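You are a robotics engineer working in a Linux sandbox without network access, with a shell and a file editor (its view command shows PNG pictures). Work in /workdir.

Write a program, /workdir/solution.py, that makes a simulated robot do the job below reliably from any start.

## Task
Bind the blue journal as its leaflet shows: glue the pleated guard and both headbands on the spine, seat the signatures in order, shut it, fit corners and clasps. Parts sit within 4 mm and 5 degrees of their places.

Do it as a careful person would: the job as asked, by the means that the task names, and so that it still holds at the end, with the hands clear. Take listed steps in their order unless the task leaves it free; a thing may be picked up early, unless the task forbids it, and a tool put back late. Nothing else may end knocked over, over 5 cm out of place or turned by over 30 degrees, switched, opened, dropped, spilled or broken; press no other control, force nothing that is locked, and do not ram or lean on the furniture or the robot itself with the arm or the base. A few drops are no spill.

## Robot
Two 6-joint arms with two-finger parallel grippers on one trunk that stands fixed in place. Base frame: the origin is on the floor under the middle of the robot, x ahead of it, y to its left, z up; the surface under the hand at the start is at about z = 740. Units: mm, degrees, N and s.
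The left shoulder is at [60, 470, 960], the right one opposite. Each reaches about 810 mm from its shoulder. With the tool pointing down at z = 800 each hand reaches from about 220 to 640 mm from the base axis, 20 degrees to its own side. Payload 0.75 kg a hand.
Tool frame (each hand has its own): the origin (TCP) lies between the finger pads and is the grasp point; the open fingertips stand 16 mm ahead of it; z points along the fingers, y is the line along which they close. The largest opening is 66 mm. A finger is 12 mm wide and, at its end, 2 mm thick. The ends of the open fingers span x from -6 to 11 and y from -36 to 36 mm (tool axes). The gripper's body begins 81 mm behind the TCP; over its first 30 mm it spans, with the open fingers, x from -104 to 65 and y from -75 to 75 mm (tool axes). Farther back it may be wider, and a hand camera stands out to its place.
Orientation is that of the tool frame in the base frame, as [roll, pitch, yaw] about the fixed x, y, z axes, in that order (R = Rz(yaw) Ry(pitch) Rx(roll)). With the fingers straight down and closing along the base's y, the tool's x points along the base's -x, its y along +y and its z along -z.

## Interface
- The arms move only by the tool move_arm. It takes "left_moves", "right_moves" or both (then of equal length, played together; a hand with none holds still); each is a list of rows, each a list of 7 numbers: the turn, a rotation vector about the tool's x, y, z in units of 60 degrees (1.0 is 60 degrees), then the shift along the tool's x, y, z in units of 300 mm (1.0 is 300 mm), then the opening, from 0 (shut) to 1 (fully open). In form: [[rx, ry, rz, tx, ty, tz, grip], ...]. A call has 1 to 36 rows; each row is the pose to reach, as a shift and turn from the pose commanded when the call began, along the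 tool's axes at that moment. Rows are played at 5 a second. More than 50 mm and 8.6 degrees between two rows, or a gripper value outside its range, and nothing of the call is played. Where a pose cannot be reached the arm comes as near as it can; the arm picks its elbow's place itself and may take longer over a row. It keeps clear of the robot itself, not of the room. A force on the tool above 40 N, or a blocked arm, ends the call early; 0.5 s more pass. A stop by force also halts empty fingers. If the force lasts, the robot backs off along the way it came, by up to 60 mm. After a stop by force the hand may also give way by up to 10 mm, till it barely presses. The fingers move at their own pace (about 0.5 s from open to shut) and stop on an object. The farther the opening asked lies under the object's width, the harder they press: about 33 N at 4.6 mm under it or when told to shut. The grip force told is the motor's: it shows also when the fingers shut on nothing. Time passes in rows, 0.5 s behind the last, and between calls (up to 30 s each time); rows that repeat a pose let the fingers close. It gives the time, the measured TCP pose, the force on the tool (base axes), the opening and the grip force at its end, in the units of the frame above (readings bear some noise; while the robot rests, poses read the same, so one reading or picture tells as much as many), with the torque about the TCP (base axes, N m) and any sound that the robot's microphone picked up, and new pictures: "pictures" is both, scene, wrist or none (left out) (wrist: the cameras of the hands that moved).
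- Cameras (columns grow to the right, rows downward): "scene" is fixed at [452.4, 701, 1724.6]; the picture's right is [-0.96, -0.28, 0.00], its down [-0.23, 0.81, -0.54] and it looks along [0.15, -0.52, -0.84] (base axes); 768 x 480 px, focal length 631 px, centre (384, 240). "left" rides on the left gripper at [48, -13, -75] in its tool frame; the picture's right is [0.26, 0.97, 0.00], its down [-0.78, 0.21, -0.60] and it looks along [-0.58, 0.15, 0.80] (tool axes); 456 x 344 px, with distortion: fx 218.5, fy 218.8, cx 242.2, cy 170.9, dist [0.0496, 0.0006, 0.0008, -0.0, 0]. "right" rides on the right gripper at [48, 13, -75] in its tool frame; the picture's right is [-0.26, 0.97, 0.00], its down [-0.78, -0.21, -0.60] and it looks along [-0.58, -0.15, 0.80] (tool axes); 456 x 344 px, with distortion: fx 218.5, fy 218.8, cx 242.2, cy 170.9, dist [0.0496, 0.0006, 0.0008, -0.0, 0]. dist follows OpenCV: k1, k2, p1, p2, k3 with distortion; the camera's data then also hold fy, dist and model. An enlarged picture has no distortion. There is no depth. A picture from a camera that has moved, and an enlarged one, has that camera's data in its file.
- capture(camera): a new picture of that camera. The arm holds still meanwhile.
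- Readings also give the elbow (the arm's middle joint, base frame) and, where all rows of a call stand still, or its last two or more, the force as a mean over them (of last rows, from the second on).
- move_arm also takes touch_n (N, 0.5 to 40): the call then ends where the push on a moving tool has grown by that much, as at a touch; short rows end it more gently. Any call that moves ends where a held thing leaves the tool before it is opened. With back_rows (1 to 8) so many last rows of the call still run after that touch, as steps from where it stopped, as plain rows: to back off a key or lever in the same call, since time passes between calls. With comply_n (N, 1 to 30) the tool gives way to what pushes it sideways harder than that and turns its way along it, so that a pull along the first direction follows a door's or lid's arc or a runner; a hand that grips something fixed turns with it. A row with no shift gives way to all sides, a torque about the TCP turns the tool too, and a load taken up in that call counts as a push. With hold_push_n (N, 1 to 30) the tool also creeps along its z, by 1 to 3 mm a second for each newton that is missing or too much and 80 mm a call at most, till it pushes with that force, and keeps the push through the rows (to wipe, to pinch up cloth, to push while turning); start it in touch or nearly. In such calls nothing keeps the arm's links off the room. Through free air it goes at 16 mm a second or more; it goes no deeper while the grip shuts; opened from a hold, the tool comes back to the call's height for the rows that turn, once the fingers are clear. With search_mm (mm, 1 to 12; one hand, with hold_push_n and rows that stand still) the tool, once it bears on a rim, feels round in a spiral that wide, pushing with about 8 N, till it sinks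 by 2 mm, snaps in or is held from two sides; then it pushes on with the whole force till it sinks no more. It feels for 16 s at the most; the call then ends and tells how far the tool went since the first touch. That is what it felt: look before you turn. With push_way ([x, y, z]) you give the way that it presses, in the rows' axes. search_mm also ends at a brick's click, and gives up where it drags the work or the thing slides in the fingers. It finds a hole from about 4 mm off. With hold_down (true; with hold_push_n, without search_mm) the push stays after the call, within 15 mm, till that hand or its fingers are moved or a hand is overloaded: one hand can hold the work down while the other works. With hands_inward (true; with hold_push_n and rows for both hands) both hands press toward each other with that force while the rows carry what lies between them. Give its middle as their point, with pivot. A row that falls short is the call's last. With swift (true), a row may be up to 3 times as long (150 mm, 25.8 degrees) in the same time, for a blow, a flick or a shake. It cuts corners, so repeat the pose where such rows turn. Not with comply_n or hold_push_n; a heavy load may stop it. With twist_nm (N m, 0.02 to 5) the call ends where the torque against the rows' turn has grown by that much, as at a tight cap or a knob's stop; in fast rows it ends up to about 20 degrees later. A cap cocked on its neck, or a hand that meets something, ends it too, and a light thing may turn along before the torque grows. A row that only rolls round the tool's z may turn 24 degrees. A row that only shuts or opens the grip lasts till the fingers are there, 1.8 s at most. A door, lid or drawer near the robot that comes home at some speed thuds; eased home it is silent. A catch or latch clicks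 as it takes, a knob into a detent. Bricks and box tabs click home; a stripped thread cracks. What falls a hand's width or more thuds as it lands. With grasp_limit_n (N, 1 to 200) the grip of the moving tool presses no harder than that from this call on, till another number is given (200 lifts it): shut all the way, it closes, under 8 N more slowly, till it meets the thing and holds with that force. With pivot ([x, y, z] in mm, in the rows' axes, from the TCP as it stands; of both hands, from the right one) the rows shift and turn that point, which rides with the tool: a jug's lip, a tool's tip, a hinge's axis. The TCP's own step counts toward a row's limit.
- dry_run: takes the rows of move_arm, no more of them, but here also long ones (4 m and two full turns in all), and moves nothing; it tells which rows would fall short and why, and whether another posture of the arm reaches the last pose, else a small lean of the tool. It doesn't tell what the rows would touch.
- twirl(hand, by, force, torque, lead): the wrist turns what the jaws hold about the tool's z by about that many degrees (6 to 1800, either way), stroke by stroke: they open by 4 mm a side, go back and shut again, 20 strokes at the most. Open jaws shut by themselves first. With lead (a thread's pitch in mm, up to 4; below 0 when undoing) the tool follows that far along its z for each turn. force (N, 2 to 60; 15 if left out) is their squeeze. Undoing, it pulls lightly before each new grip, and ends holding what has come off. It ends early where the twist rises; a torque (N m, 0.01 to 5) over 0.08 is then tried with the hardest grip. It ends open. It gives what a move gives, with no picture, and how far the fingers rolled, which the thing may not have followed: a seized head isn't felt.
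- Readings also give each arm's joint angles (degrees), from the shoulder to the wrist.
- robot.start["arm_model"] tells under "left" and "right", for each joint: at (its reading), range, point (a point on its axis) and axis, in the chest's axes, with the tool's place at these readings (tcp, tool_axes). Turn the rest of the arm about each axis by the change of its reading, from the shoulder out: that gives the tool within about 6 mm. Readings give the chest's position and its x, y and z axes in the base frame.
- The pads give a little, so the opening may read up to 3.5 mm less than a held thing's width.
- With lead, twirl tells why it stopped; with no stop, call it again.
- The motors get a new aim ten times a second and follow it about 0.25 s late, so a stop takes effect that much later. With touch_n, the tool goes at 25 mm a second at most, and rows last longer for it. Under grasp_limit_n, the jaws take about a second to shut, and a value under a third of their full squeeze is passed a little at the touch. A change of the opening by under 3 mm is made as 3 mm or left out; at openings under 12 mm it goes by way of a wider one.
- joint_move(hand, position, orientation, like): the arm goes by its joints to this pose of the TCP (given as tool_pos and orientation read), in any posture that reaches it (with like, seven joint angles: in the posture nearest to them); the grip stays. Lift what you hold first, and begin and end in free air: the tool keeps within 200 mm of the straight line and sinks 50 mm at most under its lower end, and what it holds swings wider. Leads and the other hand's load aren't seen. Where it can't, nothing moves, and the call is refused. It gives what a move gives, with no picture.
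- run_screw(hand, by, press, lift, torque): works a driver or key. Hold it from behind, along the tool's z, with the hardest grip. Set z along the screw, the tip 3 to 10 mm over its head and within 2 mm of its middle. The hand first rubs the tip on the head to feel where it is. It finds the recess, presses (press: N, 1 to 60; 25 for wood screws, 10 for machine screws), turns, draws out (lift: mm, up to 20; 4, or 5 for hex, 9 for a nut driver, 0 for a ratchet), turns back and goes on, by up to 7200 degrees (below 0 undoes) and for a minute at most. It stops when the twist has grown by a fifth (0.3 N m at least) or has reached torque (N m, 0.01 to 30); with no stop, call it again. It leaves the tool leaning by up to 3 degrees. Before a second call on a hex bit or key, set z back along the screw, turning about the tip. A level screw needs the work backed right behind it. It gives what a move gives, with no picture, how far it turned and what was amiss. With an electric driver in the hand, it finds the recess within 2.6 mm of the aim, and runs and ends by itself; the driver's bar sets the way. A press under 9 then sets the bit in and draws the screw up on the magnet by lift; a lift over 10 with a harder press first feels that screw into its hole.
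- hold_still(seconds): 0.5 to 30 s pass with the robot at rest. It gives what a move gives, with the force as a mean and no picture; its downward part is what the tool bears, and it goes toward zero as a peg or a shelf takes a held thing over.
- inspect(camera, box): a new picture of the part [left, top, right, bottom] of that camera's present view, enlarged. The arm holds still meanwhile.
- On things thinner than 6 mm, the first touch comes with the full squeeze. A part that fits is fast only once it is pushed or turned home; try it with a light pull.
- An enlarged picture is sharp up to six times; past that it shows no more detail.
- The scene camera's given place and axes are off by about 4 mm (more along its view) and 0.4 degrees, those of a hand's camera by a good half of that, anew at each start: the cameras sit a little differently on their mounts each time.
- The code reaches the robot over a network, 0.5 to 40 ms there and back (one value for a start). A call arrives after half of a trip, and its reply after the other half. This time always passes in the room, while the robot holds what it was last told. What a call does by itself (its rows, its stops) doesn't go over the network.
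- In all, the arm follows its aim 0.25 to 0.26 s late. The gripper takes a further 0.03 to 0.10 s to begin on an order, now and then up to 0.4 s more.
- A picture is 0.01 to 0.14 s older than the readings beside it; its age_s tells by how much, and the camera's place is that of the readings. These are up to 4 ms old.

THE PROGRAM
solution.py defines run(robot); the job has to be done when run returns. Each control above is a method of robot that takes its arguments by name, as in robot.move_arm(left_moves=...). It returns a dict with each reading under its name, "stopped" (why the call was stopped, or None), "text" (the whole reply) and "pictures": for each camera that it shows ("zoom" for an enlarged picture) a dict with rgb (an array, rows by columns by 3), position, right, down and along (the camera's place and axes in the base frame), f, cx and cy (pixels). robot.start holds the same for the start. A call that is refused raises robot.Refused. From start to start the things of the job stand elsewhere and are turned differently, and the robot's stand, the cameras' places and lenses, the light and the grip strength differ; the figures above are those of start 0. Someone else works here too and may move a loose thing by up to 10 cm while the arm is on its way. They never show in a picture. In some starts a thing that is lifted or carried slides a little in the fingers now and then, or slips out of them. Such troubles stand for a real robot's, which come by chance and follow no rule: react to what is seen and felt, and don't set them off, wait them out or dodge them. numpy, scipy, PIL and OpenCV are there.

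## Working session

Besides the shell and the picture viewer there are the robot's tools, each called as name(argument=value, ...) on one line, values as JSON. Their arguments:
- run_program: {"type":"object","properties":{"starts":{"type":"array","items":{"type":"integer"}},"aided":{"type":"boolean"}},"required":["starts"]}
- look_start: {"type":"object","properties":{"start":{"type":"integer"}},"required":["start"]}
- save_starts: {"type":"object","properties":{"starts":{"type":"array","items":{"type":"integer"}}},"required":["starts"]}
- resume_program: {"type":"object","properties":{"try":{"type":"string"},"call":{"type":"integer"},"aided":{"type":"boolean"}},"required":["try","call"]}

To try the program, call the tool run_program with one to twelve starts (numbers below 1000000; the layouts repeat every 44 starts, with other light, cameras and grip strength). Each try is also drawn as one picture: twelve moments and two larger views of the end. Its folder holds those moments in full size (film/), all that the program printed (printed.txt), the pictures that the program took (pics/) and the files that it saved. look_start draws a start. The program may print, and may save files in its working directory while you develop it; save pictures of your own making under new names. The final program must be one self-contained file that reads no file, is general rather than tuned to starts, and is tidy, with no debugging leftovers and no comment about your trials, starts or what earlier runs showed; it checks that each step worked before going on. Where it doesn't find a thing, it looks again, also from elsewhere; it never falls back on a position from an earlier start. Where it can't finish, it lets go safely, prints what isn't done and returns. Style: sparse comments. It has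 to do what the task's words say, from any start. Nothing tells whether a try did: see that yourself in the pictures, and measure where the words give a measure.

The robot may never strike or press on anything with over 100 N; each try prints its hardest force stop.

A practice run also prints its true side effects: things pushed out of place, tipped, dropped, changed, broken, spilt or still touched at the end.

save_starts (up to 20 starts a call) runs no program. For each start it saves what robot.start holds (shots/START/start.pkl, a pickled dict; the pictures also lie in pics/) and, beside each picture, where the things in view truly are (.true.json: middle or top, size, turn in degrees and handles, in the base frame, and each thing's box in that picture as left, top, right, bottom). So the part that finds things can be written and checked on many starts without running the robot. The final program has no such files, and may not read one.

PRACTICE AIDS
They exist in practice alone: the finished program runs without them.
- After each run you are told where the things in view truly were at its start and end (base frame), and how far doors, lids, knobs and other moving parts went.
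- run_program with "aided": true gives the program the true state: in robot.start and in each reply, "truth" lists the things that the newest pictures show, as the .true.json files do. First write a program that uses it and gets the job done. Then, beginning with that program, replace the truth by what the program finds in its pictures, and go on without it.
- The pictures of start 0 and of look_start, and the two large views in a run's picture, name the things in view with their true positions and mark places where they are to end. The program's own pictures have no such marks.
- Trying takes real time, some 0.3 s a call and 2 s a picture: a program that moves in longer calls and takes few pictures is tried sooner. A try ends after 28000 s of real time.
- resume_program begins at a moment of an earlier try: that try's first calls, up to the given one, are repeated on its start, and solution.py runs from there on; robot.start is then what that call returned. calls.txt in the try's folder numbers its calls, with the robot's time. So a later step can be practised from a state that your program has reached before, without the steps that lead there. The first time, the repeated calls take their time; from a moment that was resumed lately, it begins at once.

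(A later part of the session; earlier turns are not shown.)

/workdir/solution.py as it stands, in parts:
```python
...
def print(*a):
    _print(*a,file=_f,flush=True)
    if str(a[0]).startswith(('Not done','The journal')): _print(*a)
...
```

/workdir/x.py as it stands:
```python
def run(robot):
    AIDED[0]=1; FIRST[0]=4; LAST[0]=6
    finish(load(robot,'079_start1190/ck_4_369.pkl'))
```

resume_program(try="079_start1190", call=369, aided=true)

```text
start 1190: the program ran to its end; ended at 931 s after 363 calls; force stops 0; side effects: none; picture: runs/081_start1190/film.png
truly, at the start (base frame, mm): pleated guard middle [336.0, -61.0, 757.0], turned -177.0 degrees; striped headband middle [630.0, -282.0, 754.0], turned 166.0 degrees; striped headband middle [510.0, -234.0, 756.0], turned 59.0 degrees; red tabbed signature middle [492.0, 289.0, 800.0], turned -90.0 degrees; yellow tabbed signature middle [492.0, 213.0, 800.0], turned -90.0 degrees; green tabbed signature middle [492.0, 365.0, 800.0], turned -90.0 degrees; blue tabbed signature middle [492.0, 251.0, 800.0], turned -90.0 degrees; purple tabbed signature middle [492.0, 327.0, 800.0], turned -90.0 degrees; brass corner middle [441.0, -270.0, 776.0], turned -90.0 degrees; brass corner middle [373.0, -270.0, 776.0], turned 90.0 degrees; brass corner middle [441.0, -330.0, 776.0], turned -90.0 degrees; brass corner middle [373.0, -330.0, 776.0], turned 90.0 degrees; brass clasp middle [407.0, -185.0, 760.0], turned -86.0 degrees; brass clasp middle [357.0, -185.0, 760.0], turned -95.0 degrees; case front board middle [502.0, 94.0, 772.0], turned to -0.0 degrees (shut 90.0, open 0.0); case back board middle [502.0, -64.0, 772.0], turned to -0.0 degrees (shut 90.0, open 0.0)
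truly, at the end (base frame, mm): pleated guard middle [501.0, 15.0, 783.0], turned -90.0 degrees; striped headband middle [420.0, 13.0, 782.0], turned 90.0 degrees; striped headband middle [583.0, 13.0, 782.0], turned 90.0 degrees; red tabbed signature middle [491.0, 288.0, 800.0], turned -90.0 degrees; yellow tabbed signature middle [491.0, 212.0, 800.0], turned -90.0 degrees; green tabbed signature middle [494.0, 366.0, 801.0], turned -90.0 degrees; blue tabbed signature middle [491.0, 250.0, 800.0], turned -90.0 degrees; purple tabbed signature middle [491.0, 324.0, 800.0], turned -90.0 degrees; brass corner middle [440.0, -271.0, 776.0], turned -90.0 degrees; brass corner middle [371.0, -271.0, 776.0], turned 90.0 degrees; brass corner middle [440.0, -331.0, 776.0], turned -90.0 degrees; brass corner middle [371.0, -331.0, 776.0], turned 90.0 degrees; brass clasp middle [406.0, -186.0, 760.0], turned -86.0 degrees; brass clasp middle [356.0, -186.0, 760.0], turned -95.0 degrees; case front board middle [501.0, 93.0, 772.0], turned to -0.0 degrees (shut 90.0, open 0.0); nozzle glue bottle middle [566.0, -321.0, 813.0], turned 141.0 degrees
truly, parts that move: case front board turns from 90 (shut) to 0 (open) degrees: -0 at the start, -0 to -0 on the way, -0 at the end; case back board turns from 90 (shut) to 0 (open) degrees: -0 at the start, -0 to -0 on the way, -0 at the end
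The journal is bound.
```

```bash
cd /workdir; ./lg 1190 '' 200 | grep -v '^  T ' | head -70
```

```text
== 4 a headband call 369 clock 475 cpu 0
  look1 0.46 | tool [2.0 0.6 -0.7 0 0.1 -0.1] | glue bottle 0.12 [-6.3 -3.9 0 1.0 -1.0 1.0]
  look2 0.7 | tool [-0.4 -0.4 0.1 0 0 0]
  lead 3 0.63 [8.1 -249.3] headband [7.7 -249.1 -18.1] y58 T0
  lead 4 0.70 [220.8 -283.2] headband [230.8 -284.0 -26.1] y173 T0
  lead 5 0.34 [94.4 -197.6] clasp [88.3 -210.9 -14.2] y90 T0
  lead 6 0.61 [89.8 -201.3] glue bottle [77.6 -225.2 -9.0] y1 T90
  look7 0.71 | tool [-0.2 -0.5 -0.6 0.3 0.1 0]
  second 8 0.65 [7.7 -249.1] headband [7.6 -249.4 -18.1] y59 T0
  look9 0.75 | tool [-0.4 -0.2 -0.3 0.1 0.1 0]
  second 10 0.66 [77.6 -225.2] glue bottle [77.9 -225.3 -9.0] y1 T90
  look11 0.71 | tool [0.6 0.1 -0.8 0 0.2 -0.1]
  lead 12 0.74 [-91.6 -198.0] clasp [-94.7 -200.1 -14.2] y94 T0
  lead 13 0.80 [-143.2 -198.2] clasp [-144.5 -199.9 -14.2] y85 T0
  plan what=glue bottle n=612 cost=9.84 awk=4.08 slants=[33.2 60.0] at=[0 0 70.0] open=46
  look15 0.7 | tool [-0.3 0.1 -0.3 -0.1 -0.1 0] | glue bottle 0.68 [0.5 -0.4 0 0 0 -0.2]
  look17 0.68 | tool [-0.2 -0.4 -0.4 0 0.1 0.1] | glue bottle 0.61 [0.2 -0.5 0 0 0 0.4]
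  take end=[-1.6 -1.5 0.5 -0.2 0.4 -0.1] gap=32.20 what=bottle est=[465.4 -226.6 765.0][-90.0 -0.9] true=[467.0 -227.0 765.0]y180T90
  loc 18 right 0 0 [0 0 0 0 0 0]
  look20 0.65 | tool [0 0 0 0 0 0] | glue bottle 0.65 [0.2 0.5 1.0 -0.1 0.1 0.5]
  down 37:-0.2,0.8,-0.1 34:-0.5,0.5,0.1 32:-0.2,-0.2,-0.2 29:-0.1,-0.5,-0.3 26:-0.3,-0.7,-1.1 23:-0.5,-0.5,0 20:-1.2,-0.3,-0.9 18:-0.1,1.7,0.2 15:-0.5,0.8,0.4 12:-1.1,-0.2,-0.7 9:-0.9,0.0,-1.1 6:-0.9,
  lower miss=[0.9 -0.6 0 0.3 -0.3 0.2] what=bottle est=[452.9 -335.9 812.8][0.3 -0.3] true=[453.0 -337.0 813.0]y139T0
  opened [0.4 -0.5 -1.5 -0.3 0 -0.3]
  loc 21 right 0 0 [0 0 0 0 0 0]
  look23 0.51 | tool [-0.1 0 0.4 0.2 0.4 0] | glue bottle 0.51 [-0.5 -0.1 0 0 0 0.7]
  plan what=glue bottle n=932 cost=7.35 awk=5.47 slants=[45.0 31.6] at=[0 0 70.0] open=54
  look25 0.71 | tool [-0.5 0.1 -0.5 0.1 0 0.1] | glue bottle 0.70 [0.7 -0.6 0 0 0 -1.1]
  look27 0.72 | tool [0.3 -0.2 -0.3 0.1 0 0] | glue bottle 0.71 [0.2 0.1 0 0 0 -0.3]
  take end=[0.9 -0.1 2.5 -0.1 -0.1 -0.2] gap=32.20 what=bottle est=[452.2 -336.0 812.8][0 0] true=[452.0 -337.0 813.0]y138T1
  look31 0.75 | tool [0.8 0.5 -0.1 0 0.1 0.1] | tool [1.2 -0.6 0.1 0.2 0 0] | glue bottle 0.68 [1.7 -0.2 4.0 0.1 -0.2 -0.3] | case 0.84 [0.1 0.1 0 0 0 0] | pleated guard 0.70 [0 0 0 0 0 0]
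  look35 0.73 | tool [0.5 0.7 -0.1 -0.1 0.1 0] | tool [-0.1 -0.2 -0.2 0 0 0] | glue bottle 0.65 [-0.3 -0.1 0 0.1 -0.2 0] | case 0.77 [0 -0.2 0 0 0 -0.1] | pleated guard 0.49 [0 0 0 0 0 0]
  bring miss=[0.2 -0.6 -0.3 0.1 0.3 -0.4] what=bottle est=[490.6 -18.1 828.5][-0.1 24.7] true=[491.0 -19.0 828.0]y38T25
  look41 0.68 | tool [0.4 2.7 0.7 0.3 -0.1 0] | tool [0.6 -0.1 1.0 -0.2 0.2 0] | glue bottle 0.64 [0.2 -0.2 0.3 0.1 0.1 0] | case 0.67 [0 -0.4 0 0 0 0.2]
  down 82:-0.2,-0.9,0.0 95:-0.5,-0.5,-0.3
  glue bead=[64.8 75.7] bare=[2.9 3.4 4.1]
  look46 0.76 | tool [-1.4 0 -1.4 0.3 0 -0.2] | tool [-0.7 -1.5 -0.6 0.1 0.1 0] | glue bottle 0.67 [-0.9 0.3 3.0 -0.1 -1.2 0.2] | case 0.82 [-0.4 0.5 0 0 0 0.1] | pleated guard 0.78 [0.1 0 0 0 0 0]
  look50 0.77 | tool [-0.1 0.1 -0.5 0.1 0.1 0] | tool [-0.3 0.1 0.1 0 0 0] | glue bottle 0.70 [-0.3 0.1 0.6 -0.1 -0.3 0.1] | case 0.81 [0 0 0 0 0 0] | pleated guard 0.75 [0.1 0 0 0 0 0]
  bring miss=[-0.3 -0.1 -0.4 0.1 0.1 0.1] what=bottle est=[284.5 -18.1 828.5][-0.1 -25.1] true=[285.0 -20.0 829.0]y154T25
  look56 0.73 | tool [-0.3 0.1 -0.2 0 0.2 0] | tool [-1.5 0.2 -0.5 0.1 -0.2 0.1] | glue bottle 0.67 [-0.3 0.1 0.3 0 -0.3 0.2] | case 0.76 [-0.3 0.2 0 0 0 0]
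  down -80:0.9,-0.7,-0.5 -67:1.2,-1.0,-0.6
  glue bead=[44.2 80.9] bare=[3.0 3.8 3.9]
  look59 0.71 | tool [-0.3 -0.6 -0.1 0.2 -0.1 0.1] | glue bottle 0.70 [0.3 0 0.7 0 0.1 0]
  down 37:0.0,0.3,0.6 34:-0.7,0.1,0.0 32:-0.5,0.1,-0.4 29:-0.3,0.0,0.1 26:0.0,0,-0.4 23:0.0,0,-1.0 20:0.0,0.1,-0.3 18:0.5,0.3,0.7 15:-0.1,0.2,0.8 12:-0.8,0.1,-1.2 9:-1.4,0.2,-0.2 6:-0.3,0.2,-0.3 4:-0.
  lower miss=[0.3 0 0.5 0.1 0 0.1] what=bottle est=[452.1 -335.4 813.3][0.1 -0.1] true=[453.0 -336.0 813.0]y141T0
  opened [0.1 0 0 0 0 0]
  look61 0.68 | tool [-0.9 -0.2 0.3 0.1 -0.2 0] | glue bottle 0.56 [0.3 -1.5 0 0 0 0.2]
  plan what=headband n=297 cost=10.82 awk=5.54 slants=[25.0 25.0] at=[4.0 0 15.0] open=56
  plan what=headband n=594 cost=10.11 awk=2.75 slants=[25.0 25.0] at=[-4.0 0 15.0] open=56
  look63 0.67 | tool [0.2 -0.2 -0.3 -0.2 -0.3 -0.1] | headband 0.64 [0.4 0.4 0 0 0 0.1]
  look65 0.71 | tool [0.2 -0.2 -0.8 -0.3 -0.1 -0.1] | headband 0.70 [-0.2 -0.2 0 0.1 0 0.1]
  take end=[0 0.3 0.3 0.1 0 -0.4] gap=35 what=headband est=[394.8 -249.6 755.8][0.1 0.1] true=[395.0 -251.0 756.0]y59T0
  look69 0.75 | tool [0.8 0.6 -0.1 0 0 -0.1] | tool [-0.2 1.0 1.2 0.2 -0.1 0] | headband 0.74 [0.2 0.1 -0.1 -0.2 -0.2 0] | case 0.76 [0.9 -0.2 0 0 0 -0.2] | pleated guard 0.70 [0.2 -0.1 0 0 -0.1 -0.1]
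  look73 0.76 | tool [0.1 -0.2 0.2 0 0 -0.1] | tool [-0.1 -0.5 0.1 -0.1 0 0] | headband 0.78 [0 0 0 -0.1 -0.3 0] | case 0.75 [0.1 0.1 0 0 0 0] | pleated guard 0.69 [0 -0.1 0 -0.1 0 0]
  bring miss=[-0.1 -0.8 -1.1 0 0.2 0.1] what=headband est=[470.7 0.6 804.2][0 -0.2] true=[471.0 -1.0 804.0]y89T0
  down 18:-0.2,0.4,0.2 15:0.0,0.4,0.8 12:0.1,0.4,0.6 10:0.4,0.4,-0.1 7:0.0,-0.4,-1.4 4:-0.1,-0.6,0.4
  lower miss=[-0.2 -0.6 4.4 0.1 -0.1 -0.1] what=headband est=[468.9 -0.8 786.4][0.2 -0.1] true=[470.0 -2.0 786.0]y89T0
  down 2:-0.2,-0.6,4.4
  letgo miss=[0.9 -0.5 4.4 0.1 -0.1 -0.1] age=131.20 what=headband est=[468.9 -0.8 786.4][0.2 -0.1] true=[470.0 -2.0 786.0]y89T0
  opened [-0.3 -0.6 -3.3 -0.4 0.2 -0.1]
  look77 0.71 | tool [-0.5 -0.1 0.1 0.3 -0.4 0.2] | tool [0.3 1.0 0.7 0.1 -0.1 0] | headband 0.64 [0.7 0 -0.5 -0.2 -0.1 -0.4] | case 0.71 [-0.6 -0.4 0 0 0 0] | pleated guard 0.67 [0.2 -0.1 -0.1 -0.2 0
  fitted share=0.64 mm=1.57 degrees=0.56 what=headband est=[469.1 -1.2 781.6][-0.2 -0.1] true=[470.0 -2.0 782.0]y89T0
== 5 a headband call 612 clock 773 cpu 35
  plan what=headband n=557 cost=8.16 awk=5.59 slants=[15.0 15.0] at=[-4.0 0 10.0] open=56
  look79 0.76 | tool [-0.5 0.1 -0.9 0.1 0.1 0] | headband 0.75 [0.4 -0.2 0 0 0 -0.7]
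  look81 0.72 | tool [0 0.1 -0.3 0.2 0 0] | headband 0.72 [0 -0.1 0 0 0 0]
  take end=[0.7 -0.6 2.1 -0.1 -0.2 0] gap=35 what=headband est=[618.1 -284.9 748.0][0 0] true=[618.0 -285.0 748.0]y172T0
  look85 0.75 | tool [-0.5 -0.4 -0.1 0.1 -0.1 0.2] | tool [0.1 -0.2 0.4 0 0.2 -0.1] | headband 0.66 [1.0 -0.1 0 -0.1 0.1 0.2] | case 0.77 [0 0.3 0 0 0 0.1] | pleated guard 0.71 [-0.1 0 0 0.1 0 0.1]
  look89 0.68 | tool [-0.3 -0.1 -0.1 0 0.1 -0.1] | tool [-0.1 -0.4 0 -0.1 0 0] | headband 0.56 [0 0 -0.1 -0.1 -0.1 0] | case 0.74 [-0.6 -0.1 0 0 0 -0.1] | pleated guard 0.60 [0 0 0 0 0 0]
  bring miss=[0.2 0.1 0.6 -0.1 0.1 0.2] what=headband est=[304.5 -0.2 802.4][0.1 -0.2] true=[305.0 -2.0 802.0]y90T0
  down 18:-1.0,0.2,-0.8 15:-1.5,0.5,-1.0 13:-0.7,-0.4,0 10:-0.4,-0.3,-0.2 7:-0.3,-0.4,-0.9 4:-0.4,-0.4,0.1
```

```bash
cd /workdir && : > x.py && python3 final.py && cp solution.py solution_082.py && grep -n "note\|truth\|open(" solution.py | head; python3 -c "
for s in range(2000,2048): print(s,s%44,end=' | ')"
```

```text
2365 lines, longest 148
2000 20 | 2001 21 | 2002 22 | 2003 23 | 2004 24 | 2005 25 | 2006 26 | 2007 27 | 2008 28 | 2009 29 | 2010 30 | 2011 31 | 2012 32 | 2013 33 | 2014 34 | 2015 35 | 2016 36 | 2017 37 | 2018 38 | 2019 39 | 2020 40 | 2021 41 | 2022 42 | 2023 43 | 2024 0 | 2025 1 | 2026 2 | 2027 3 | 2028 4 | 2029 5 | 2030 6 | 2031 7 | 2032 8 | 2033 9 | 2034 10 | 2035 11 | 2036 12 | 2037 13 | 2038 14 | 2039 15 | 2040 16 | 2041 17 | 2042 18 | 2043 19 | 2044 20 | 2045 21 | 2046 22 | 2047 23 | 
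```

run_program(starts=[2000,2001,2002,2003,2004,2005,2006,2007,2008,2009,2010,2011])

```text
start 2000: the program ran to its end; ended at 1518 s after 1277 calls; force stops 0; side effects: none; picture: runs/082_start2000/film.png
truly, at the start (base frame, mm): pleated guard middle [527.0, -20.0, 757.0], turned -88.0 degrees; striped headband middle [493.0, -85.0, 756.0], turned -171.0 degrees; striped headband middle [642.0, -153.0, 744.0], turned 64.0 degrees; red tabbed signature middle [492.0, 439.0, 800.0], turned -90.0 degrees; yellow tabbed signature middle [492.0, 363.0, 800.0], turned -90.0 degrees; green tabbed signature middle [492.0, 515.0, 800.0], turned -90.0 degrees; blue tabbed signature middle [492.0, 401.0, 800.0], turned -90.0 degrees; purple tabbed signature middle [492.0, 477.0, 800.0], turned -90.0 degrees; brass corner middle [441.0, -120.0, 776.0], turned -90.0 degrees; brass corner middle [373.0, -120.0, 776.0], turned 90.0 degrees; brass corner middle [441.0, -180.0, 776.0], turned -90.0 degrees; brass corner middle [373.0, -180.0, 776.0], turned 90.0 degrees; brass clasp middle [407.0, -35.0, 760.0], turned -86.0 degrees; brass clasp middle [357.0, -35.0, 760.0], turned -95.0 degrees; case back board middle [502.0, 86.0, 772.0], turned to -0.0 degrees (shut 90.0, open 0.0); nozzle glue bottle middle [567.0, -170.0, 813.0], turned -90.0 degrees
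truly, at the end (base frame, mm): pleated guard middle [506.0, 158.0, 784.0], turned -89.0 degrees; striped headband middle [426.0, 157.0, 782.0], turned -89.0 degrees; red tabbed signature middle [505.0, 172.0, 830.0], turned -89.0 degrees; yellow tabbed signature middle [505.0, 165.0, 830.0], turned -89.0 degrees; green tabbed signature middle [505.0, 158.0, 830.0], turned -89.0 degrees; blue tabbed signature middle [506.0, 151.0, 830.0], turned -89.0 degrees; purple tabbed signature middle [506.0, 144.0, 830.0], turned -89.0 degrees; brass corner middle [431.0, 182.0, 874.0], turned 91.0 degrees; brass corner middle [582.0, 185.0, 874.0], turned -89.0 degrees; brass corner middle [581.0, 136.0, 874.0], turned -89.0 degrees; brass corner middle [431.0, 133.0, 874.0], turned 91.0 degrees; brass clasp middle [539.0, 160.0, 879.0], turned 91.0 degrees; brass clasp middle [474.0, 159.0, 879.0], turned 91.0 degrees; case front board middle [506.0, 183.0, 830.0], turned to 89.7 degrees (shut 90.0, open 0.0); case back board middle [507.0, 134.0, 830.0], turned to 90.9 degrees (shut 90.0, open 0.0); blue journal case middle [506.0, 158.0, 772.0], turned -89.0 degrees
truly, parts that move: case back board turns from 90 (shut) to 0 (open) degrees: -0 at the start, -0.9 to 91.2 on the way, 90.9 at the end; case front board turns from 90 (shut) to 0 (open) degrees: -0 at the start, -0 to 91.1 on the way, 89.7 at the end
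The journal is bound.

start 2001: the program ran to its end; ended at 594 s after 509 calls; force stops 0; side effects: none; picture: runs/082_start2001/film.png
truly, at the start (base frame, mm): pleated guard middle [477.0, -70.0, 757.0], turned -88.0 degrees; striped headband middle [276.0, -216.0, 752.0], turned 163.0 degrees; striped headband middle [389.0, -257.0, 756.0], turned -4.0 degrees; red tabbed signature middle [442.0, 389.0, 800.0], turned -90.0 degrees; yellow tabbed signature middle [442.0, 313.0, 800.0], turned -90.0 degrees; green tabbed signature middle [442.0, 465.0, 800.0], turned -90.0 degrees; blue tabbed signature middle [442.0, 351.0, 800.0], turned -90.0 degrees; purple tabbed signature middle [442.0, 427.0, 800.0], turned -90.0 degrees; brass corner middle [391.0, -170.0, 776.0], turned -90.0 degrees; brass corner middle [323.0, -170.0, 776.0], turned 90.0 degrees; brass corner middle [391.0, -230.0, 776.0], turned -90.0 degrees; brass corner middle [323.0, -230.0, 776.0], turned 90.0 degrees; brass clasp middle [357.0, -85.0, 760.0], turned -86.0 degrees; brass clasp middle [307.0, -85.0, 760.0], turned -95.0 degrees; case front board middle [452.0, 194.0, 772.0], turned to -0.0 degrees (shut 90.0, open 0.0); blue journal case middle [452.0, 115.0, 772.0], turned -90.0 degrees
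truly, at the end (base frame, mm): pleated guard middle [378.0, -225.0, 762.0], turned -89.0 degrees; striped headband middle [289.0, -376.0, 756.0], turned -5.0 degrees; red tabbed signature middle [351.0, 269.0, 800.0], turned -91.0 degrees; yellow tabbed signature middle [350.0, 193.0, 800.0], turned -91.0 degrees; green tabbed signature middle [352.0, 345.0, 800.0], turned -91.0 degrees; blue tabbed signature middle [351.0, 231.0, 800.0], turned -91.0 degrees; purple tabbed signature middle [352.0, 305.0, 800.0], turned -91.0 degrees; brass corner middle [293.0, -290.0, 776.0], turned -91.0 degrees; brass corner middle [224.0, -288.0, 776.0], turned 89.0 degrees; brass corner middle [292.0, -349.0, 776.0], turned -91.0 degrees; brass corner middle [223.0, -348.0, 776.0], turned 89.0 degrees; brass clasp middle [260.0, -204.0, 760.0], turned -87.0 degrees; brass clasp middle [210.0, -203.0, 760.0], turned -96.0 degrees; nozzle glue bottle middle [417.0, -355.0, 817.0], turned -102.0 degrees; case front board middle [379.0, -286.0, 794.0], turned to 50.8 degrees (shut 90.0, open 0.0); blue journal case middle [378.0, -226.0, 750.0], turned 91.0 degrees
truly, parts that move: case front board turns from 90 (shut) to 0 (open) degrees: -0 at the start, -1.7 to 51.2 on the way, 50.8 at the end; case back board turns from 90 (shut) to 0 (open) degrees: -0 at the start, -20 to -0 on the way, -20 at the end
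Trouble: the binding board is not where it was
Trouble: the binding board is not where it was
Trouble: the binding board is not where it was
Trouble: the binding board is not where it was
Trouble: the binding board is not where it was
Trouble: the binding board is not where it was
Trouble: the binding board is not where it was
Trouble: the pleated guard cannot be set down there
Trouble: the binding board is not where it was
Trouble: the binding board is not where it was
Not done: the pleated guard; a headband; a headband; putting the glue bottle back; the red signature; the yellow signature; the green signature; the blue signature; the purple signature; shutting the front board; shutting the back board; a clasp; a clasp; a corner; a corner; a corner; a corner; the last squaring of the boards; putting things back

start 2002: the program ran to its end; ended at 1409 s after 1213 calls; force stops 0; side effects: none; picture: runs/082_start2002/film.png
truly, at the start (base frame, mm): pleated guard middle [477.0, -20.0, 757.0], turned -88.0 degrees; striped headband middle [472.0, -90.0, 756.0], turned -84.0 degrees; striped headband middle [441.0, -201.0, 756.0], turned -176.0 degrees; red tabbed signature middle [442.0, 439.0, 800.0], turned -90.0 degrees; yellow tabbed signature middle [442.0, 363.0, 800.0], turned -90.0 degrees; green tabbed signature middle [442.0, 515.0, 800.0], turned -90.0 degrees; blue tabbed signature middle [442.0, 401.0, 800.0], turned -90.0 degrees; purple tabbed signature middle [442.0, 477.0, 800.0], turned -90.0 degrees; brass corner middle [391.0, -120.0, 776.0], turned -90.0 degrees; brass corner middle [323.0, -120.0, 776.0], turned 90.0 degrees; brass corner middle [391.0, -180.0, 776.0], turned -90.0 degrees; brass corner middle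 [323.0, -180.0, 776.0], turned 90.0 degrees; brass clasp middle [357.0, -35.0, 760.0], turned -86.0 degrees; brass clasp middle [307.0, -35.0, 760.0], turned -95.0 degrees; case back board middle [452.0, 86.0, 772.0], turned to -0.0 degrees (shut 90.0, open 0.0); nozzle glue bottle middle [517.0, -170.0, 813.0], turned -90.0 degrees
truly, at the end (base frame, mm): striped headband middle [371.0, 167.0, 782.0], turned -89.0 degrees; red tabbed signature middle [451.0, 184.0, 829.0], turned -89.0 degrees; yellow tabbed signature middle [453.0, 176.0, 829.0], turned -89.0 degrees; green tabbed signature middle [452.0, 170.0, 829.0], turned -89.0 degrees; blue tabbed signature middle [452.0, 162.0, 829.0], turned -89.0 degrees; purple tabbed signature middle [452.0, 153.0, 829.0], turned -89.0 degrees; brass corner middle [377.0, 192.0, 874.0], turned 91.0 degrees; brass corner middle [527.0, 194.0, 874.0], turned -89.0 degrees; brass corner middle [530.0, 144.0, 874.0], turned -89.0 degrees; brass corner middle [377.0, 142.0, 874.0], turned 91.0 degrees; brass clasp middle [421.0, 168.0, 879.0], turned 91.0 degrees; brass clasp middle [484.0, 168.0, 879.0], turned 91.0 degrees; case front board middle [452.0, 192.0, 830.0], turned to 90.1 degrees (shut 90.0, open 0.0); case back board middle [453.0, 143.0, 830.0], turned to 90.0 degrees (shut 90.0, open 0.0); nozzle glue bottle middle [517.0, -168.0, 813.0], turned -90.0 degrees; blue journal case middle [453.0, 168.0, 772.0], turned -89.0 degrees
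truly, parts that move: case back board turns from 90 (shut) to 0 (open) degrees: -0 at the start, -0 to 90.4 on the way, 90 at the end; case front board turns from 90 (shut) to 0 (open) degrees: -0 at the start, -0 to 90.5 on the way, 90.1 at the end
The journal is bound.

start 2003: the program ran to its end; ended at 1519 s after 1315 calls; force stops 0; side effects: none; picture: runs/082_start2003/film.png
truly, at the start (base frame, mm): pleated guard middle [568.0, -114.0, 757.0], turned 104.0 degrees; striped headband middle [477.0, -308.0, 756.0], turned 21.0 degrees; striped headband middle [527.0, -318.0, 756.0], turned 100.0 degrees; red tabbed signature middle [542.0, 339.0, 800.0], turned -90.0 degrees; yellow tabbed signature middle [542.0, 263.0, 800.0], turned -90.0 degrees; green tabbed signature middle [542.0, 415.0, 800.0], turned -90.0 degrees; blue tabbed signature middle [542.0, 301.0, 800.0], turned -90.0 degrees; purple tabbed signature middle [542.0, 377.0, 800.0], turned -90.0 degrees; brass corner middle [492.0, -220.0, 776.0], turned -90.0 degrees; brass corner middle [423.0, -220.0, 776.0], turned 90.0 degrees; brass corner middle [492.0, -280.0, 776.0], turned -90.0 degrees; brass corner middle [423.0, -280.0, 776.0], turned 90.0 degrees; brass clasp middle [457.0, -135.0, 760.0], turned -86.0 degrees; brass clasp middle [407.0, -135.0, 760.0], turned -95.0 degrees; nozzle glue bottle middle [617.0, -270.0, 813.0], turned -90.0 degrees; case back board middle [552.0, -14.0, 772.0], turned to -0.0 degrees (shut 90.0, open 0.0)
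truly, at the end (base frame, mm): red tabbed signature middle [553.0, 75.0, 829.0], turned -89.0 degrees; yellow tabbed signature middle [553.0, 67.0, 829.0], turned -89.0 degrees; green tabbed signature middle [554.0, 60.0, 829.0], turned -89.0 degrees; blue tabbed signature middle [554.0, 53.0, 829.0], turned -89.0 degrees; purple tabbed signature middle [555.0, 44.0, 829.0], turned -89.0 degrees; brass corner middle [478.0, 84.0, 874.0], turned 91.0 degrees; brass corner middle [628.0, 86.0, 874.0], turned -89.0 degrees; brass corner middle [479.0, 34.0, 874.0], turned 91.0 degrees; brass corner middle [628.0, 37.0, 874.0], turned -89.0 degrees; brass clasp middle [584.0, 62.0, 879.0], turned 91.0 degrees; brass clasp middle [521.0, 61.0, 879.0], turned 91.0 degrees; nozzle glue bottle middle [621.0, -273.0, 813.0], turned -84.0 degrees; case front board middle [553.0, 85.0, 830.0], turned to 90.0 degrees (shut 90.0, open 0.0); case back board middle [554.0, 36.0, 830.0], turned to 90.3 degrees (shut 90.0, open 0.0); blue journal case middle [553.0, 60.0, 772.0], turned -89.0 degrees; binding board middle [534.0, 61.0, 767.0], turned -90.0 degrees
truly, parts that move: case back board turns from 90 (shut) to 0 (open) degrees: -0 at the start, -0 to 91.1 on the way, 90.3 at the end; case front board turns from 90 (shut) to 0 (open) degrees: -0 at the start, -0 to 90.4 on the way, 90 at the end
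The journal is bound.

start 2004: the program ran to its end; ended at 1613 s after 1355 calls; force stops 0; side effects: none; picture: runs/082_start2004/film.png
truly, at the start (base frame, mm): pleated guard middle [577.0, -170.0, 757.0], turned -88.0 degrees; striped headband middle [685.0, -299.0, 753.0], turned -175.0 degrees; striped headband middle [522.0, -241.0, 756.0], turned 158.0 degrees; red tabbed signature middle [542.0, 289.0, 800.0], turned -90.0 degrees; yellow tabbed signature middle [542.0, 213.0, 800.0], turned -90.0 degrees; green tabbed signature middle [542.0, 365.0, 800.0], turned -90.0 degrees; blue tabbed signature middle [542.0, 251.0, 800.0], turned -90.0 degrees; purple tabbed signature middle [542.0, 327.0, 800.0], turned -90.0 degrees; brass corner middle [491.0, -270.0, 776.0], turned -90.0 degrees; brass corner middle [423.0, -270.0, 776.0], turned 90.0 degrees; brass corner middle [491.0, -330.0, 776.0], turned -90.0 degrees; brass corner middle [423.0, -330.0, 776.0], turned 90.0 degrees; brass clasp middle [457.0, -185.0, 760.0], turned -86.0 degrees; brass clasp middle [407.0, -185.0, 760.0], turned -95.0 degrees; case front board middle [552.0, 94.0, 772.0], turned to -0.0 degrees (shut 90.0, open 0.0); blue journal case middle [552.0, 15.0, 772.0], turned -90.0 degrees
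truly, at the end (base frame, mm): pleated guard middle [551.0, 14.0, 783.0], turned -90.0 degrees; striped headband middle [470.0, 14.0, 782.0], turned -90.0 degrees; red tabbed signature middle [550.0, 28.0, 829.0], turned -90.0 degrees; yellow tabbed signature middle [550.0, 22.0, 829.0], turned -90.0 degrees; green tabbed signature middle [551.0, 14.0, 829.0], turned -90.0 degrees; blue tabbed signature middle [550.0, 7.0, 829.0], turned -90.0 degrees; purple tabbed signature middle [551.0, 0.0, 829.0], turned -90.0 degrees; brass corner middle [475.0, 39.0, 874.0], turned 90.0 degrees; brass corner middle [625.0, 39.0, 874.0], turned -90.0 degrees; brass corner middle [626.0, -9.0, 874.0], turned -90.0 degrees; brass corner middle [475.0, -10.0, 874.0], turned 90.0 degrees; brass clasp middle [518.0, 15.0, 879.0], turned 90.0 degrees; brass clasp middle [583.0, 15.0, 879.0], turned 91.0 degrees; case front board middle [551.0, 39.0, 830.0], turned to 90.3 degrees (shut 90.0, open 0.0)
truly, parts that move: case front board turns from 90 (shut) to 0 (open) degrees: -0 at the start, -0 to 90.7 on the way, 90.3 at the end; case back board turns from 90 (shut) to 0 (open) degrees: -0 at the start, -0 to 90.8 on the way, 90.4 at the end
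The journal is bound.

start 2005: the program ran to its end; ended at 1555 s after 1334 calls; force stops 0; side effects: none; picture: runs/082_start2005/film.png
truly, at the start (base frame, mm): pleated guard middle [325.0, 27.0, 754.0], turned 2.0 degrees; striped headband middle [464.0, -310.0, 756.0], turned -146.0 degrees; striped headband middle [489.0, -200.0, 756.0], turned -9.0 degrees; red tabbed signature middle [492.0, 339.0, 800.0], turned -90.0 degrees; yellow tabbed signature middle [492.0, 263.0, 800.0], turned -90.0 degrees; green tabbed signature middle [492.0, 415.0, 800.0], turned -90.0 degrees; blue tabbed signature middle [492.0, 301.0, 800.0], turned -90.0 degrees; purple tabbed signature middle [492.0, 377.0, 800.0], turned -90.0 degrees; brass corner middle [441.0, -220.0, 776.0], turned -90.0 degrees; brass corner middle [373.0, -220.0, 776.0], turned 90.0 degrees; brass corner middle [441.0, -280.0, 776.0], turned -90.0 degrees; brass corner middle [373.0, -280.0, 776.0], turned 90.0 degrees; brass clasp middle [489.0, -133.0, 760.0], turned -102.0 degrees; brass clasp middle [401.0, -131.0, 760.0], turned 155.0 degrees; case back board middle [502.0, -14.0, 772.0], turned to -0.0 degrees (shut 90.0, open 0.0); blue journal case middle [502.0, 65.0, 772.0], turned -90.0 degrees
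truly, at the end (base frame, mm): pleated guard middle [502.0, 63.0, 783.0], turned 90.0 degrees; striped headband middle [420.0, 64.0, 782.0], turned 91.0 degrees; red tabbed signature middle [501.0, 77.0, 829.0], turned -90.0 degrees; yellow tabbed signature middle [501.0, 70.0, 829.0], turned -90.0 degrees; green tabbed signature middle [502.0, 63.0, 829.0], turned -90.0 degrees; blue tabbed signature middle [501.0, 55.0, 829.0], turned -90.0 degrees; purple tabbed signature middle [502.0, 48.0, 829.0], turned -90.0 degrees; brass corner middle [425.0, 89.0, 874.0], turned 91.0 degrees; brass corner middle [576.0, 91.0, 874.0], turned -90.0 degrees; brass corner middle [576.0, 41.0, 874.0], turned -89.0 degrees; brass corner middle [426.0, 40.0, 874.0], turned 91.0 degrees; brass clasp middle [469.0, 65.0, 879.0], turned 90.0 degrees; brass clasp middle [532.0, 66.0, 879.0], turned -89.0 degrees; nozzle glue bottle middle [568.0, -273.0, 813.0], turned -90.0 degrees; case front board middle [501.0, 89.0, 830.0], turned to 89.2 degrees (shut 90.0, open 0.0); case back board middle [501.0, 40.0, 830.0], turned to 91.2 degrees (shut 90.0, open 0.0)
truly, parts that move: case back board turns from 90 (shut) to 0 (open) degrees: -0 at the start, -0 to 91.3 on the way, 91.2 at the end; case front board turns from 90 (shut) to 0 (open) degrees: -0 at the start, -0 to 90.9 on the way, 89.2 at the end
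Trouble: the fingers missed the corner
The journal is bound.

start 2006: the program ran to its end; ended at 1655 s after 1429 calls; force stops 0; side effects: none; picture: runs/082_start2006/film.png
truly, at the start (base frame, mm): pleated guard middle [477.0, -70.0, 757.0], turned -88.0 degrees; striped headband middle [570.0, -162.0, 756.0], turned -80.0 degrees; striped headband middle [441.0, -210.0, 756.0], turned 55.0 degrees; red tabbed signature middle [442.0, 389.0, 800.0], turned -90.0 degrees; yellow tabbed signature middle [442.0, 313.0, 800.0], turned -90.0 degrees; green tabbed signature middle [442.0, 465.0, 800.0], turned -90.0 degrees; blue tabbed signature middle [442.0, 351.0, 800.0], turned -90.0 degrees; purple tabbed signature middle [442.0, 427.0, 800.0], turned -90.0 degrees; brass corner middle [391.0, -170.0, 776.0], turned -90.0 degrees; brass corner middle [323.0, -170.0, 776.0], turned 90.0 degrees; brass corner middle [391.0, -230.0, 776.0], turned -90.0 degrees; brass corner middle [323.0, -230.0, 776.0], turned 90.0 degrees; brass clasp middle [357.0, -85.0, 760.0], turned -86.0 degrees; brass clasp middle [297.0, -102.0, 756.0], turned 135.0 degrees; nozzle glue bottle middle [517.0, -220.0, 813.0], turned -90.0 degrees; case back board middle [452.0, 36.0, 772.0], turned to -0.0 degrees (shut 90.0, open 0.0)
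truly, at the end (base frame, mm): pleated guard middle [450.0, 120.0, 783.0], turned 90.0 degrees; striped headband middle [368.0, 121.0, 782.0], turned -90.0 degrees; red tabbed signature middle [449.0, 135.0, 829.0], turned -90.0 degrees; yellow tabbed signature middle [449.0, 127.0, 829.0], turned -90.0 degrees; green tabbed signature middle [449.0, 120.0, 829.0], turned -90.0 degrees; blue tabbed signature middle [449.0, 114.0, 829.0], turned -90.0 degrees; purple tabbed signature middle [449.0, 108.0, 829.0], turned -90.0 degrees; brass corner middle [374.0, 146.0, 874.0], turned 90.0 degrees; brass corner middle [524.0, 146.0, 874.0], turned -90.0 degrees; brass corner middle [525.0, 97.0, 874.0], turned -90.0 degrees; brass corner middle [373.0, 97.0, 874.0], turned 90.0 degrees; brass clasp middle [417.0, 121.0, 879.0], turned 90.0 degrees; brass clasp middle [481.0, 122.0, 879.0], turned 90.0 degrees; nozzle glue bottle middle [516.0, -217.0, 813.0], turned -90.0 degrees; case front board middle [449.0, 146.0, 830.0], turned to 89.8 degrees (shut 90.0, open 0.0); case back board middle [449.0, 96.0, 830.0], turned to 90.7 degrees (shut 90.0, open 0.0)
truly, parts that move: case back board turns from 90 (shut) to 0 (open) degrees: -0 at the start, -0 to 90.7 on the way, 90.7 at the end; case front board turns from 90 (shut) to 0 (open) degrees: -0 at the start, -0 to 90.8 on the way, 89.8 at the end
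Trouble: something has been moved
Trouble: the corner did not go on
The journal is bound.

start 2007: the program ran to its end; ended at 1717 s after 1433 calls; force stops 0; side effects: none; picture: runs/082_start2007/film.png
truly, at the start (base frame, mm): pleated guard middle [527.0, -70.0, 757.0], turned -88.0 degrees; striped headband middle [489.0, -141.0, 756.0], turned -107.0 degrees; striped headband middle [518.0, -202.0, 756.0], turned -97.0 degrees; red tabbed signature middle [492.0, 389.0, 800.0], turned -90.0 degrees; yellow tabbed signature middle [492.0, 313.0, 800.0], turned -90.0 degrees; green tabbed signature middle [492.0, 465.0, 800.0], turned -90.0 degrees; blue tabbed signature middle [492.0, 351.0, 800.0], turned -90.0 degrees; purple tabbed signature middle [492.0, 427.0, 800.0], turned -90.0 degrees; brass corner middle [442.0, -170.0, 776.0], turned -90.0 degrees; brass corner middle [373.0, -170.0, 776.0], turned 90.0 degrees; brass corner middle [442.0, -230.0, 776.0], turned -90.0 degrees; brass corner middle [373.0, -230.0, 776.0], turned 90.0 degrees; brass clasp middle [407.0, -85.0, 760.0], turned -86.0 degrees; brass clasp middle [357.0, -85.0, 760.0], turned -95.0 degrees; case front board middle [502.0, 194.0, 772.0], turned to -0.0 degrees (shut 90.0, open 0.0); nozzle glue bottle middle [567.0, -220.0, 813.0], turned -90.0 degrees
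truly, at the end (base frame, mm): pleated guard middle [503.0, 112.0, 783.0], turned 90.0 degrees; red tabbed signature middle [502.0, 129.0, 829.0], turned -90.0 degrees; yellow tabbed signature middle [502.0, 121.0, 829.0], turned -90.0 degrees; green tabbed signature middle [503.0, 114.0, 829.0], turned -90.0 degrees; blue tabbed signature middle [502.0, 105.0, 829.0], turned -90.0 degrees; purple tabbed signature middle [503.0, 97.0, 829.0], turned -90.0 degrees; brass corner middle [428.0, 138.0, 874.0], turned 90.0 degrees; brass corner middle [578.0, 138.0, 874.0], turned -90.0 degrees; brass corner middle [579.0, 88.0, 874.0], turned -89.0 degrees; brass corner middle [427.0, 88.0, 874.0], turned 90.0 degrees; brass clasp middle [470.0, 113.0, 879.0], turned 90.0 degrees; brass clasp middle [534.0, 113.0, 879.0], turned 90.0 degrees; case front board middle [502.0, 138.0, 830.0], turned to 89.5 degrees (shut 90.0, open 0.0); nozzle glue bottle middle [569.0, -224.0, 813.0], turned -90.0 degrees; case back board middle [502.0, 88.0, 830.0], turned to 90.3 degrees (shut 90.0, open 0.0); blue journal case middle [502.0, 112.0, 772.0], turned -90.0 degrees
truly, parts that move: case front board turns from 90 (shut) to 0 (open) degrees: -0 at the start, -0 to 91.1 on the way, 89.5 at the end; case back board turns from 90 (shut) to 0 (open) degrees: -0 at the start, -0 to 90.9 on the way, 90.3 at the end
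Trouble: the binding board is not where it was
The journal is bound.

start 2008: the program ran to its end; ended at 1783 s after 1480 calls; force stops 0; side effects: none; picture: runs/082_start2008/film.png
truly, at the start (base frame, mm): pleated guard middle [680.0, -150.0, 756.0], turned 175.0 degrees; striped headband middle [433.0, -365.0, 756.0], turned 38.0 degrees; striped headband middle [700.0, -281.0, 748.0], turned -92.0 degrees; red tabbed signature middle [542.0, 289.0, 800.0], turned -90.0 degrees; yellow tabbed signature middle [542.0, 213.0, 800.0], turned -90.0 degrees; green tabbed signature middle [542.0, 365.0, 800.0], turned -90.0 degrees; blue tabbed signature middle [542.0, 251.0, 800.0], turned -90.0 degrees; purple tabbed signature middle [542.0, 327.0, 800.0], turned -90.0 degrees; brass corner middle [491.0, -270.0, 776.0], turned -90.0 degrees; brass corner middle [423.0, -270.0, 776.0], turned 90.0 degrees; brass corner middle [491.0, -330.0, 776.0], turned -90.0 degrees; brass corner middle [423.0, -330.0, 776.0], turned 90.0 degrees; brass clasp middle [466.0, -188.0, 760.0], turned 104.0 degrees; brass clasp middle [407.0, -185.0, 760.0], turned -95.0 degrees; case back board middle [552.0, -64.0, 772.0], turned to -0.0 degrees (shut 90.0, open 0.0); blue journal case middle [552.0, 15.0, 772.0], turned -90.0 degrees
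truly, at the end (base frame, mm): striped headband middle [472.0, 15.0, 782.0], turned -90.0 degrees; red tabbed signature middle [552.0, 29.0, 829.0], turned -90.0 degrees; yellow tabbed signature middle [552.0, 22.0, 829.0], turned -90.0 degrees; green tabbed signature middle [552.0, 15.0, 829.0], turned -90.0 degrees; blue tabbed signature middle [552.0, 8.0, 829.0], turned -90.0 degrees; purple tabbed signature middle [552.0, 0.0, 829.0], turned -90.0 degrees; brass corner middle [476.0, 39.0, 874.0], turned 90.0 degrees; brass corner middle [627.0, 41.0, 874.0], turned -89.0 degrees; brass corner middle [626.0, -8.0, 874.0], turned -90.0 degrees; brass corner middle [477.0, -10.0, 874.0], turned 91.0 degrees; brass clasp middle [519.0, 17.0, 879.0], turned -90.0 degrees; brass clasp middle [584.0, 17.0, 879.0], turned 90.0 degrees; nozzle glue bottle middle [618.0, -321.0, 813.0], turned -90.0 degrees; black collar middle [645.0, -565.0, 746.0], turned -90.0 degrees; case front board middle [552.0, 40.0, 830.0], turned to 90.0 degrees (shut 90.0, open 0.0); wing nut middle [677.0, -520.0, 751.0], turned -10.0 degrees
truly, parts that move: case back board turns from 90 (shut) to 0 (open) degrees: -0 at the start, -0 to 91.8 on the way, 90.6 at the end; case front board turns from 90 (shut) to 0 (open) degrees: -0 at the start, -0 to 90.1 on the way, 90 at the end
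Trouble: the headband is not where it was
The journal is bound.

start 2009: the program ran to its end; ended at 368 s after 281 calls; force stops 0; side effects: none; picture: runs/082_start2009/film.png
truly, at the start (base frame, mm): pleated guard middle [477.0, -70.0, 757.0], turned -88.0 degrees; striped headband middle [449.0, -215.0, 756.0], turned 102.0 degrees; striped headband middle [358.0, -200.0, 756.0], turned -98.0 degrees; red tabbed signature middle [442.0, 389.0, 800.0], turned -90.0 degrees; yellow tabbed signature middle [442.0, 313.0, 800.0], turned -90.0 degrees; green tabbed signature middle [442.0, 465.0, 800.0], turned -90.0 degrees; blue tabbed signature middle [442.0, 351.0, 800.0], turned -90.0 degrees; purple tabbed signature middle [442.0, 427.0, 800.0], turned -90.0 degrees; brass corner middle [391.0, -170.0, 776.0], turned -90.0 degrees; brass corner middle [323.0, -170.0, 776.0], turned 90.0 degrees; brass corner middle [391.0, -230.0, 776.0], turned -90.0 degrees; brass corner middle [323.0, -230.0, 776.0], turned 90.0 degrees; brass clasp middle [357.0, -85.0, 760.0], turned -86.0 degrees; brass clasp middle [307.0, -85.0, 760.0], turned -95.0 degrees; case back board middle [452.0, 36.0, 772.0], turned to -0.0 degrees (shut 90.0, open 0.0); nozzle glue bottle middle [517.0, -220.0, 813.0], turned -90.0 degrees
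truly, at the end (base frame, mm): pleated guard middle [396.0, -189.0, 757.0], turned -88.0 degrees; striped headband middle [365.0, -333.0, 756.0], turned 102.0 degrees; red tabbed signature middle [365.0, 270.0, 800.0], turned -90.0 degrees; yellow tabbed signature middle [364.0, 194.0, 800.0], turned -90.0 degrees; green tabbed signature middle [366.0, 348.0, 800.0], turned -90.0 degrees; blue tabbed signature middle [364.0, 232.0, 800.0], turned -90.0 degrees; purple tabbed signature middle [366.0, 305.0, 800.0], turned -90.0 degrees; brass corner middle [309.0, -288.0, 776.0], turned -90.0 degrees; brass corner middle [240.0, -288.0, 776.0], turned 90.0 degrees; brass clasp middle [276.0, -203.0, 760.0], turned -86.0 degrees; brass clasp middle [226.0, -203.0, 760.0], turned -95.0 degrees; nozzle glue bottle middle [434.0, -340.0, 813.0], turned -91.0 degrees; case front board middle [373.0, 75.0, 772.0], turned to -0.0 degrees (shut 90.0, open 0.0); black collar middle [545.0, -465.0, 746.0], turned -90.0 degrees; bolt press middle [590.0, -720.0, 790.0], turned -90.0 degrees; book rest middle [615.0, -545.0, 760.0], turned -90.0 degrees
truly, parts that move: case back board turns from 90 (shut) to 0 (open) degrees: -0 at the start, -0 to -0 on the way, -0 at the end; case front board turns from 90 (shut) to 0 (open) degrees: -0 at the start, -0 to -0 on the way, -0 at the end
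Trouble: something has been moved
Trouble: something has been moved
Trouble: something has been moved
Trouble: something has been moved
Trouble: something has been moved
Trouble: something has been moved
Trouble: something has been moved
Trouble: something has been moved
Trouble: something has been moved
Trouble: something has been moved
Not done: laying out guard and headbands; the pleated guard; a headband; a headband; putting the glue bottle back; the red signature; the yellow signature; the green signature; the blue signature; the purple signature; shutting the front board; shutting the back board; a clasp; a clasp; a corner; a corner; a corner; a corner; the last squaring of the boards; putting things back

start 2010: the program ran to its end; ended at 1420 s after 1238 calls; force stops 0; side effects: none; picture: runs/082_start2010/film.png
truly, at the start (base frame, mm): pleated guard middle [517.0, -51.0, 757.0], turned -88.0 degrees; striped headband middle [396.0, -142.0, 756.0], turned -23.0 degrees; red tabbed signature middle [442.0, 389.0, 800.0], turned -90.0 degrees; yellow tabbed signature middle [442.0, 313.0, 800.0], turned -90.0 degrees; green tabbed signature middle [442.0, 465.0, 800.0], turned -90.0 degrees; blue tabbed signature middle [442.0, 351.0, 800.0], turned -90.0 degrees; purple tabbed signature middle [442.0, 427.0, 800.0], turned -90.0 degrees; brass corner middle [391.0, -170.0, 776.0], turned -90.0 degrees; brass corner middle [323.0, -170.0, 776.0], turned 90.0 degrees; brass corner middle [391.0, -230.0, 776.0], turned -90.0 degrees; brass corner middle [323.0, -230.0, 776.0], turned 90.0 degrees; brass clasp middle [357.0, -85.0, 760.0], turned -86.0 degrees; brass clasp middle [307.0, -85.0, 760.0], turned -95.0 degrees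; case back board middle [452.0, 36.0, 772.0], turned to -0.0 degrees (shut 90.0, open 0.0); case front board middle [452.0, 194.0, 772.0], turned to -0.0 degrees (shut 90.0, open 0.0); nozzle glue bottle middle [517.0, -220.0, 813.0], turned -90.0 degrees
truly, at the end (base frame, mm): striped headband middle [373.0, 114.0, 782.0], turned 91.0 degrees; red tabbed signature middle [453.0, 132.0, 829.0], turned -89.0 degrees; yellow tabbed signature middle [453.0, 122.0, 829.0], turned -89.0 degrees; green tabbed signature middle [454.0, 115.0, 829.0], turned -89.0 degrees; blue tabbed signature middle [453.0, 107.0, 829.0], turned -89.0 degrees; purple tabbed signature middle [453.0, 101.0, 829.0], turned -89.0 degrees; brass corner middle [378.0, 141.0, 874.0], turned 90.0 degrees; brass corner middle [528.0, 142.0, 874.0], turned -89.0 degrees; brass corner middle [528.0, 93.0, 874.0], turned -89.0 degrees; brass corner middle [378.0, 91.0, 874.0], turned 91.0 degrees; brass clasp middle [485.0, 118.0, 879.0], turned 91.0 degrees; brass clasp middle [423.0, 117.0, 879.0], turned 90.0 degrees; nozzle glue bottle middle [519.0, -220.0, 813.0], turned -90.0 degrees; case front board middle [454.0, 141.0, 830.0], turned to 89.3 degrees (shut 90.0, open 0.0); case back board middle [454.0, 92.0, 830.0], turned to 90.8 degrees (shut 90.0, open 0.0); blue journal case middle [454.0, 116.0, 772.0], turned -89.0 degrees
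truly, parts that move: case back board turns from 90 (shut) to 0 (open) degrees: -0 at the start, -0 to 90.8 on the way, 90.8 at the end; case front board turns from 90 (shut) to 0 (open) degrees: -0 at the start, -0 to 90.2 on the way, 89.3 at the end
The journal is bound.

start 2011: the program ran to its end; ended at 1594 s after 1334 calls; force stops 0; side effects: none; picture: runs/082_start2011/film.png
truly, at the start (base frame, mm): pleated guard middle [527.0, -120.0, 757.0], turned -88.0 degrees; striped headband middle [330.0, -331.0, 744.0], turned -50.0 degrees; striped headband middle [496.0, -334.0, 753.0], turned 98.0 degrees; red tabbed signature middle [492.0, 339.0, 800.0], turned -90.0 degrees; yellow tabbed signature middle [492.0, 263.0, 800.0], turned -90.0 degrees; green tabbed signature middle [492.0, 415.0, 800.0], turned -90.0 degrees; blue tabbed signature middle [492.0, 301.0, 800.0], turned -90.0 degrees; purple tabbed signature middle [492.0, 377.0, 800.0], turned -90.0 degrees; brass corner middle [441.0, -220.0, 776.0], turned -90.0 degrees; brass corner middle [373.0, -220.0, 776.0], turned 90.0 degrees; brass corner middle [441.0, -280.0, 776.0], turned -90.0 degrees; brass corner middle [373.0, -280.0, 776.0], turned 90.0 degrees; brass clasp middle [407.0, -135.0, 760.0], turned -86.0 degrees; brass clasp middle [357.0, -135.0, 760.0], turned -95.0 degrees; case back board middle [502.0, -14.0, 772.0], turned to -0.0 degrees (shut 90.0, open 0.0); nozzle glue bottle middle [567.0, -270.0, 813.0], turned -90.0 degrees
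truly, at the end (base frame, mm): pleated guard middle [504.0, 64.0, 783.0], turned -89.0 degrees; striped headband middle [423.0, 62.0, 782.0], turned -89.0 degrees; red tabbed signature middle [503.0, 78.0, 829.0], turned -89.0 degrees; yellow tabbed signature middle [503.0, 71.0, 829.0], turned -89.0 degrees; green tabbed signature middle [503.0, 64.0, 829.0], turned -89.0 degrees; blue tabbed signature middle [503.0, 56.0, 829.0], turned -89.0 degrees; purple tabbed signature middle [503.0, 49.0, 829.0], turned -89.0 degrees; brass corner middle [577.0, 91.0, 874.0], turned -89.0 degrees; brass corner middle [427.0, 87.0, 874.0], turned 92.0 degrees; brass corner middle [429.0, 38.0, 874.0], turned 91.0 degrees; brass corner middle [578.0, 42.0, 874.0], turned -89.0 degrees; brass clasp middle [470.0, 65.0, 879.0], turned 91.0 degrees; brass clasp middle [535.0, 66.0, 879.0], turned 91.0 degrees; nozzle glue bottle middle [568.0, -269.0, 813.0], turned -90.0 degrees; case front board middle [503.0, 89.0, 830.0], turned to 90.3 degrees (shut 90.0, open 0.0); case back board middle [504.0, 40.0, 830.0], turned to 90.4 degrees (shut 90.0, open 0.0)
truly, parts that move: case back board turns from 90 (shut) to 0 (open) degrees: -0 at the start, -0 to 91.2 on the way, 90.4 at the end; case front board turns from 90 (shut) to 0 (open) degrees: -0 at the start, -0 to 90.7 on the way, 90.3 at the end
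Trouble: the blue signature slipped from the fingers
The journal is bound.
```

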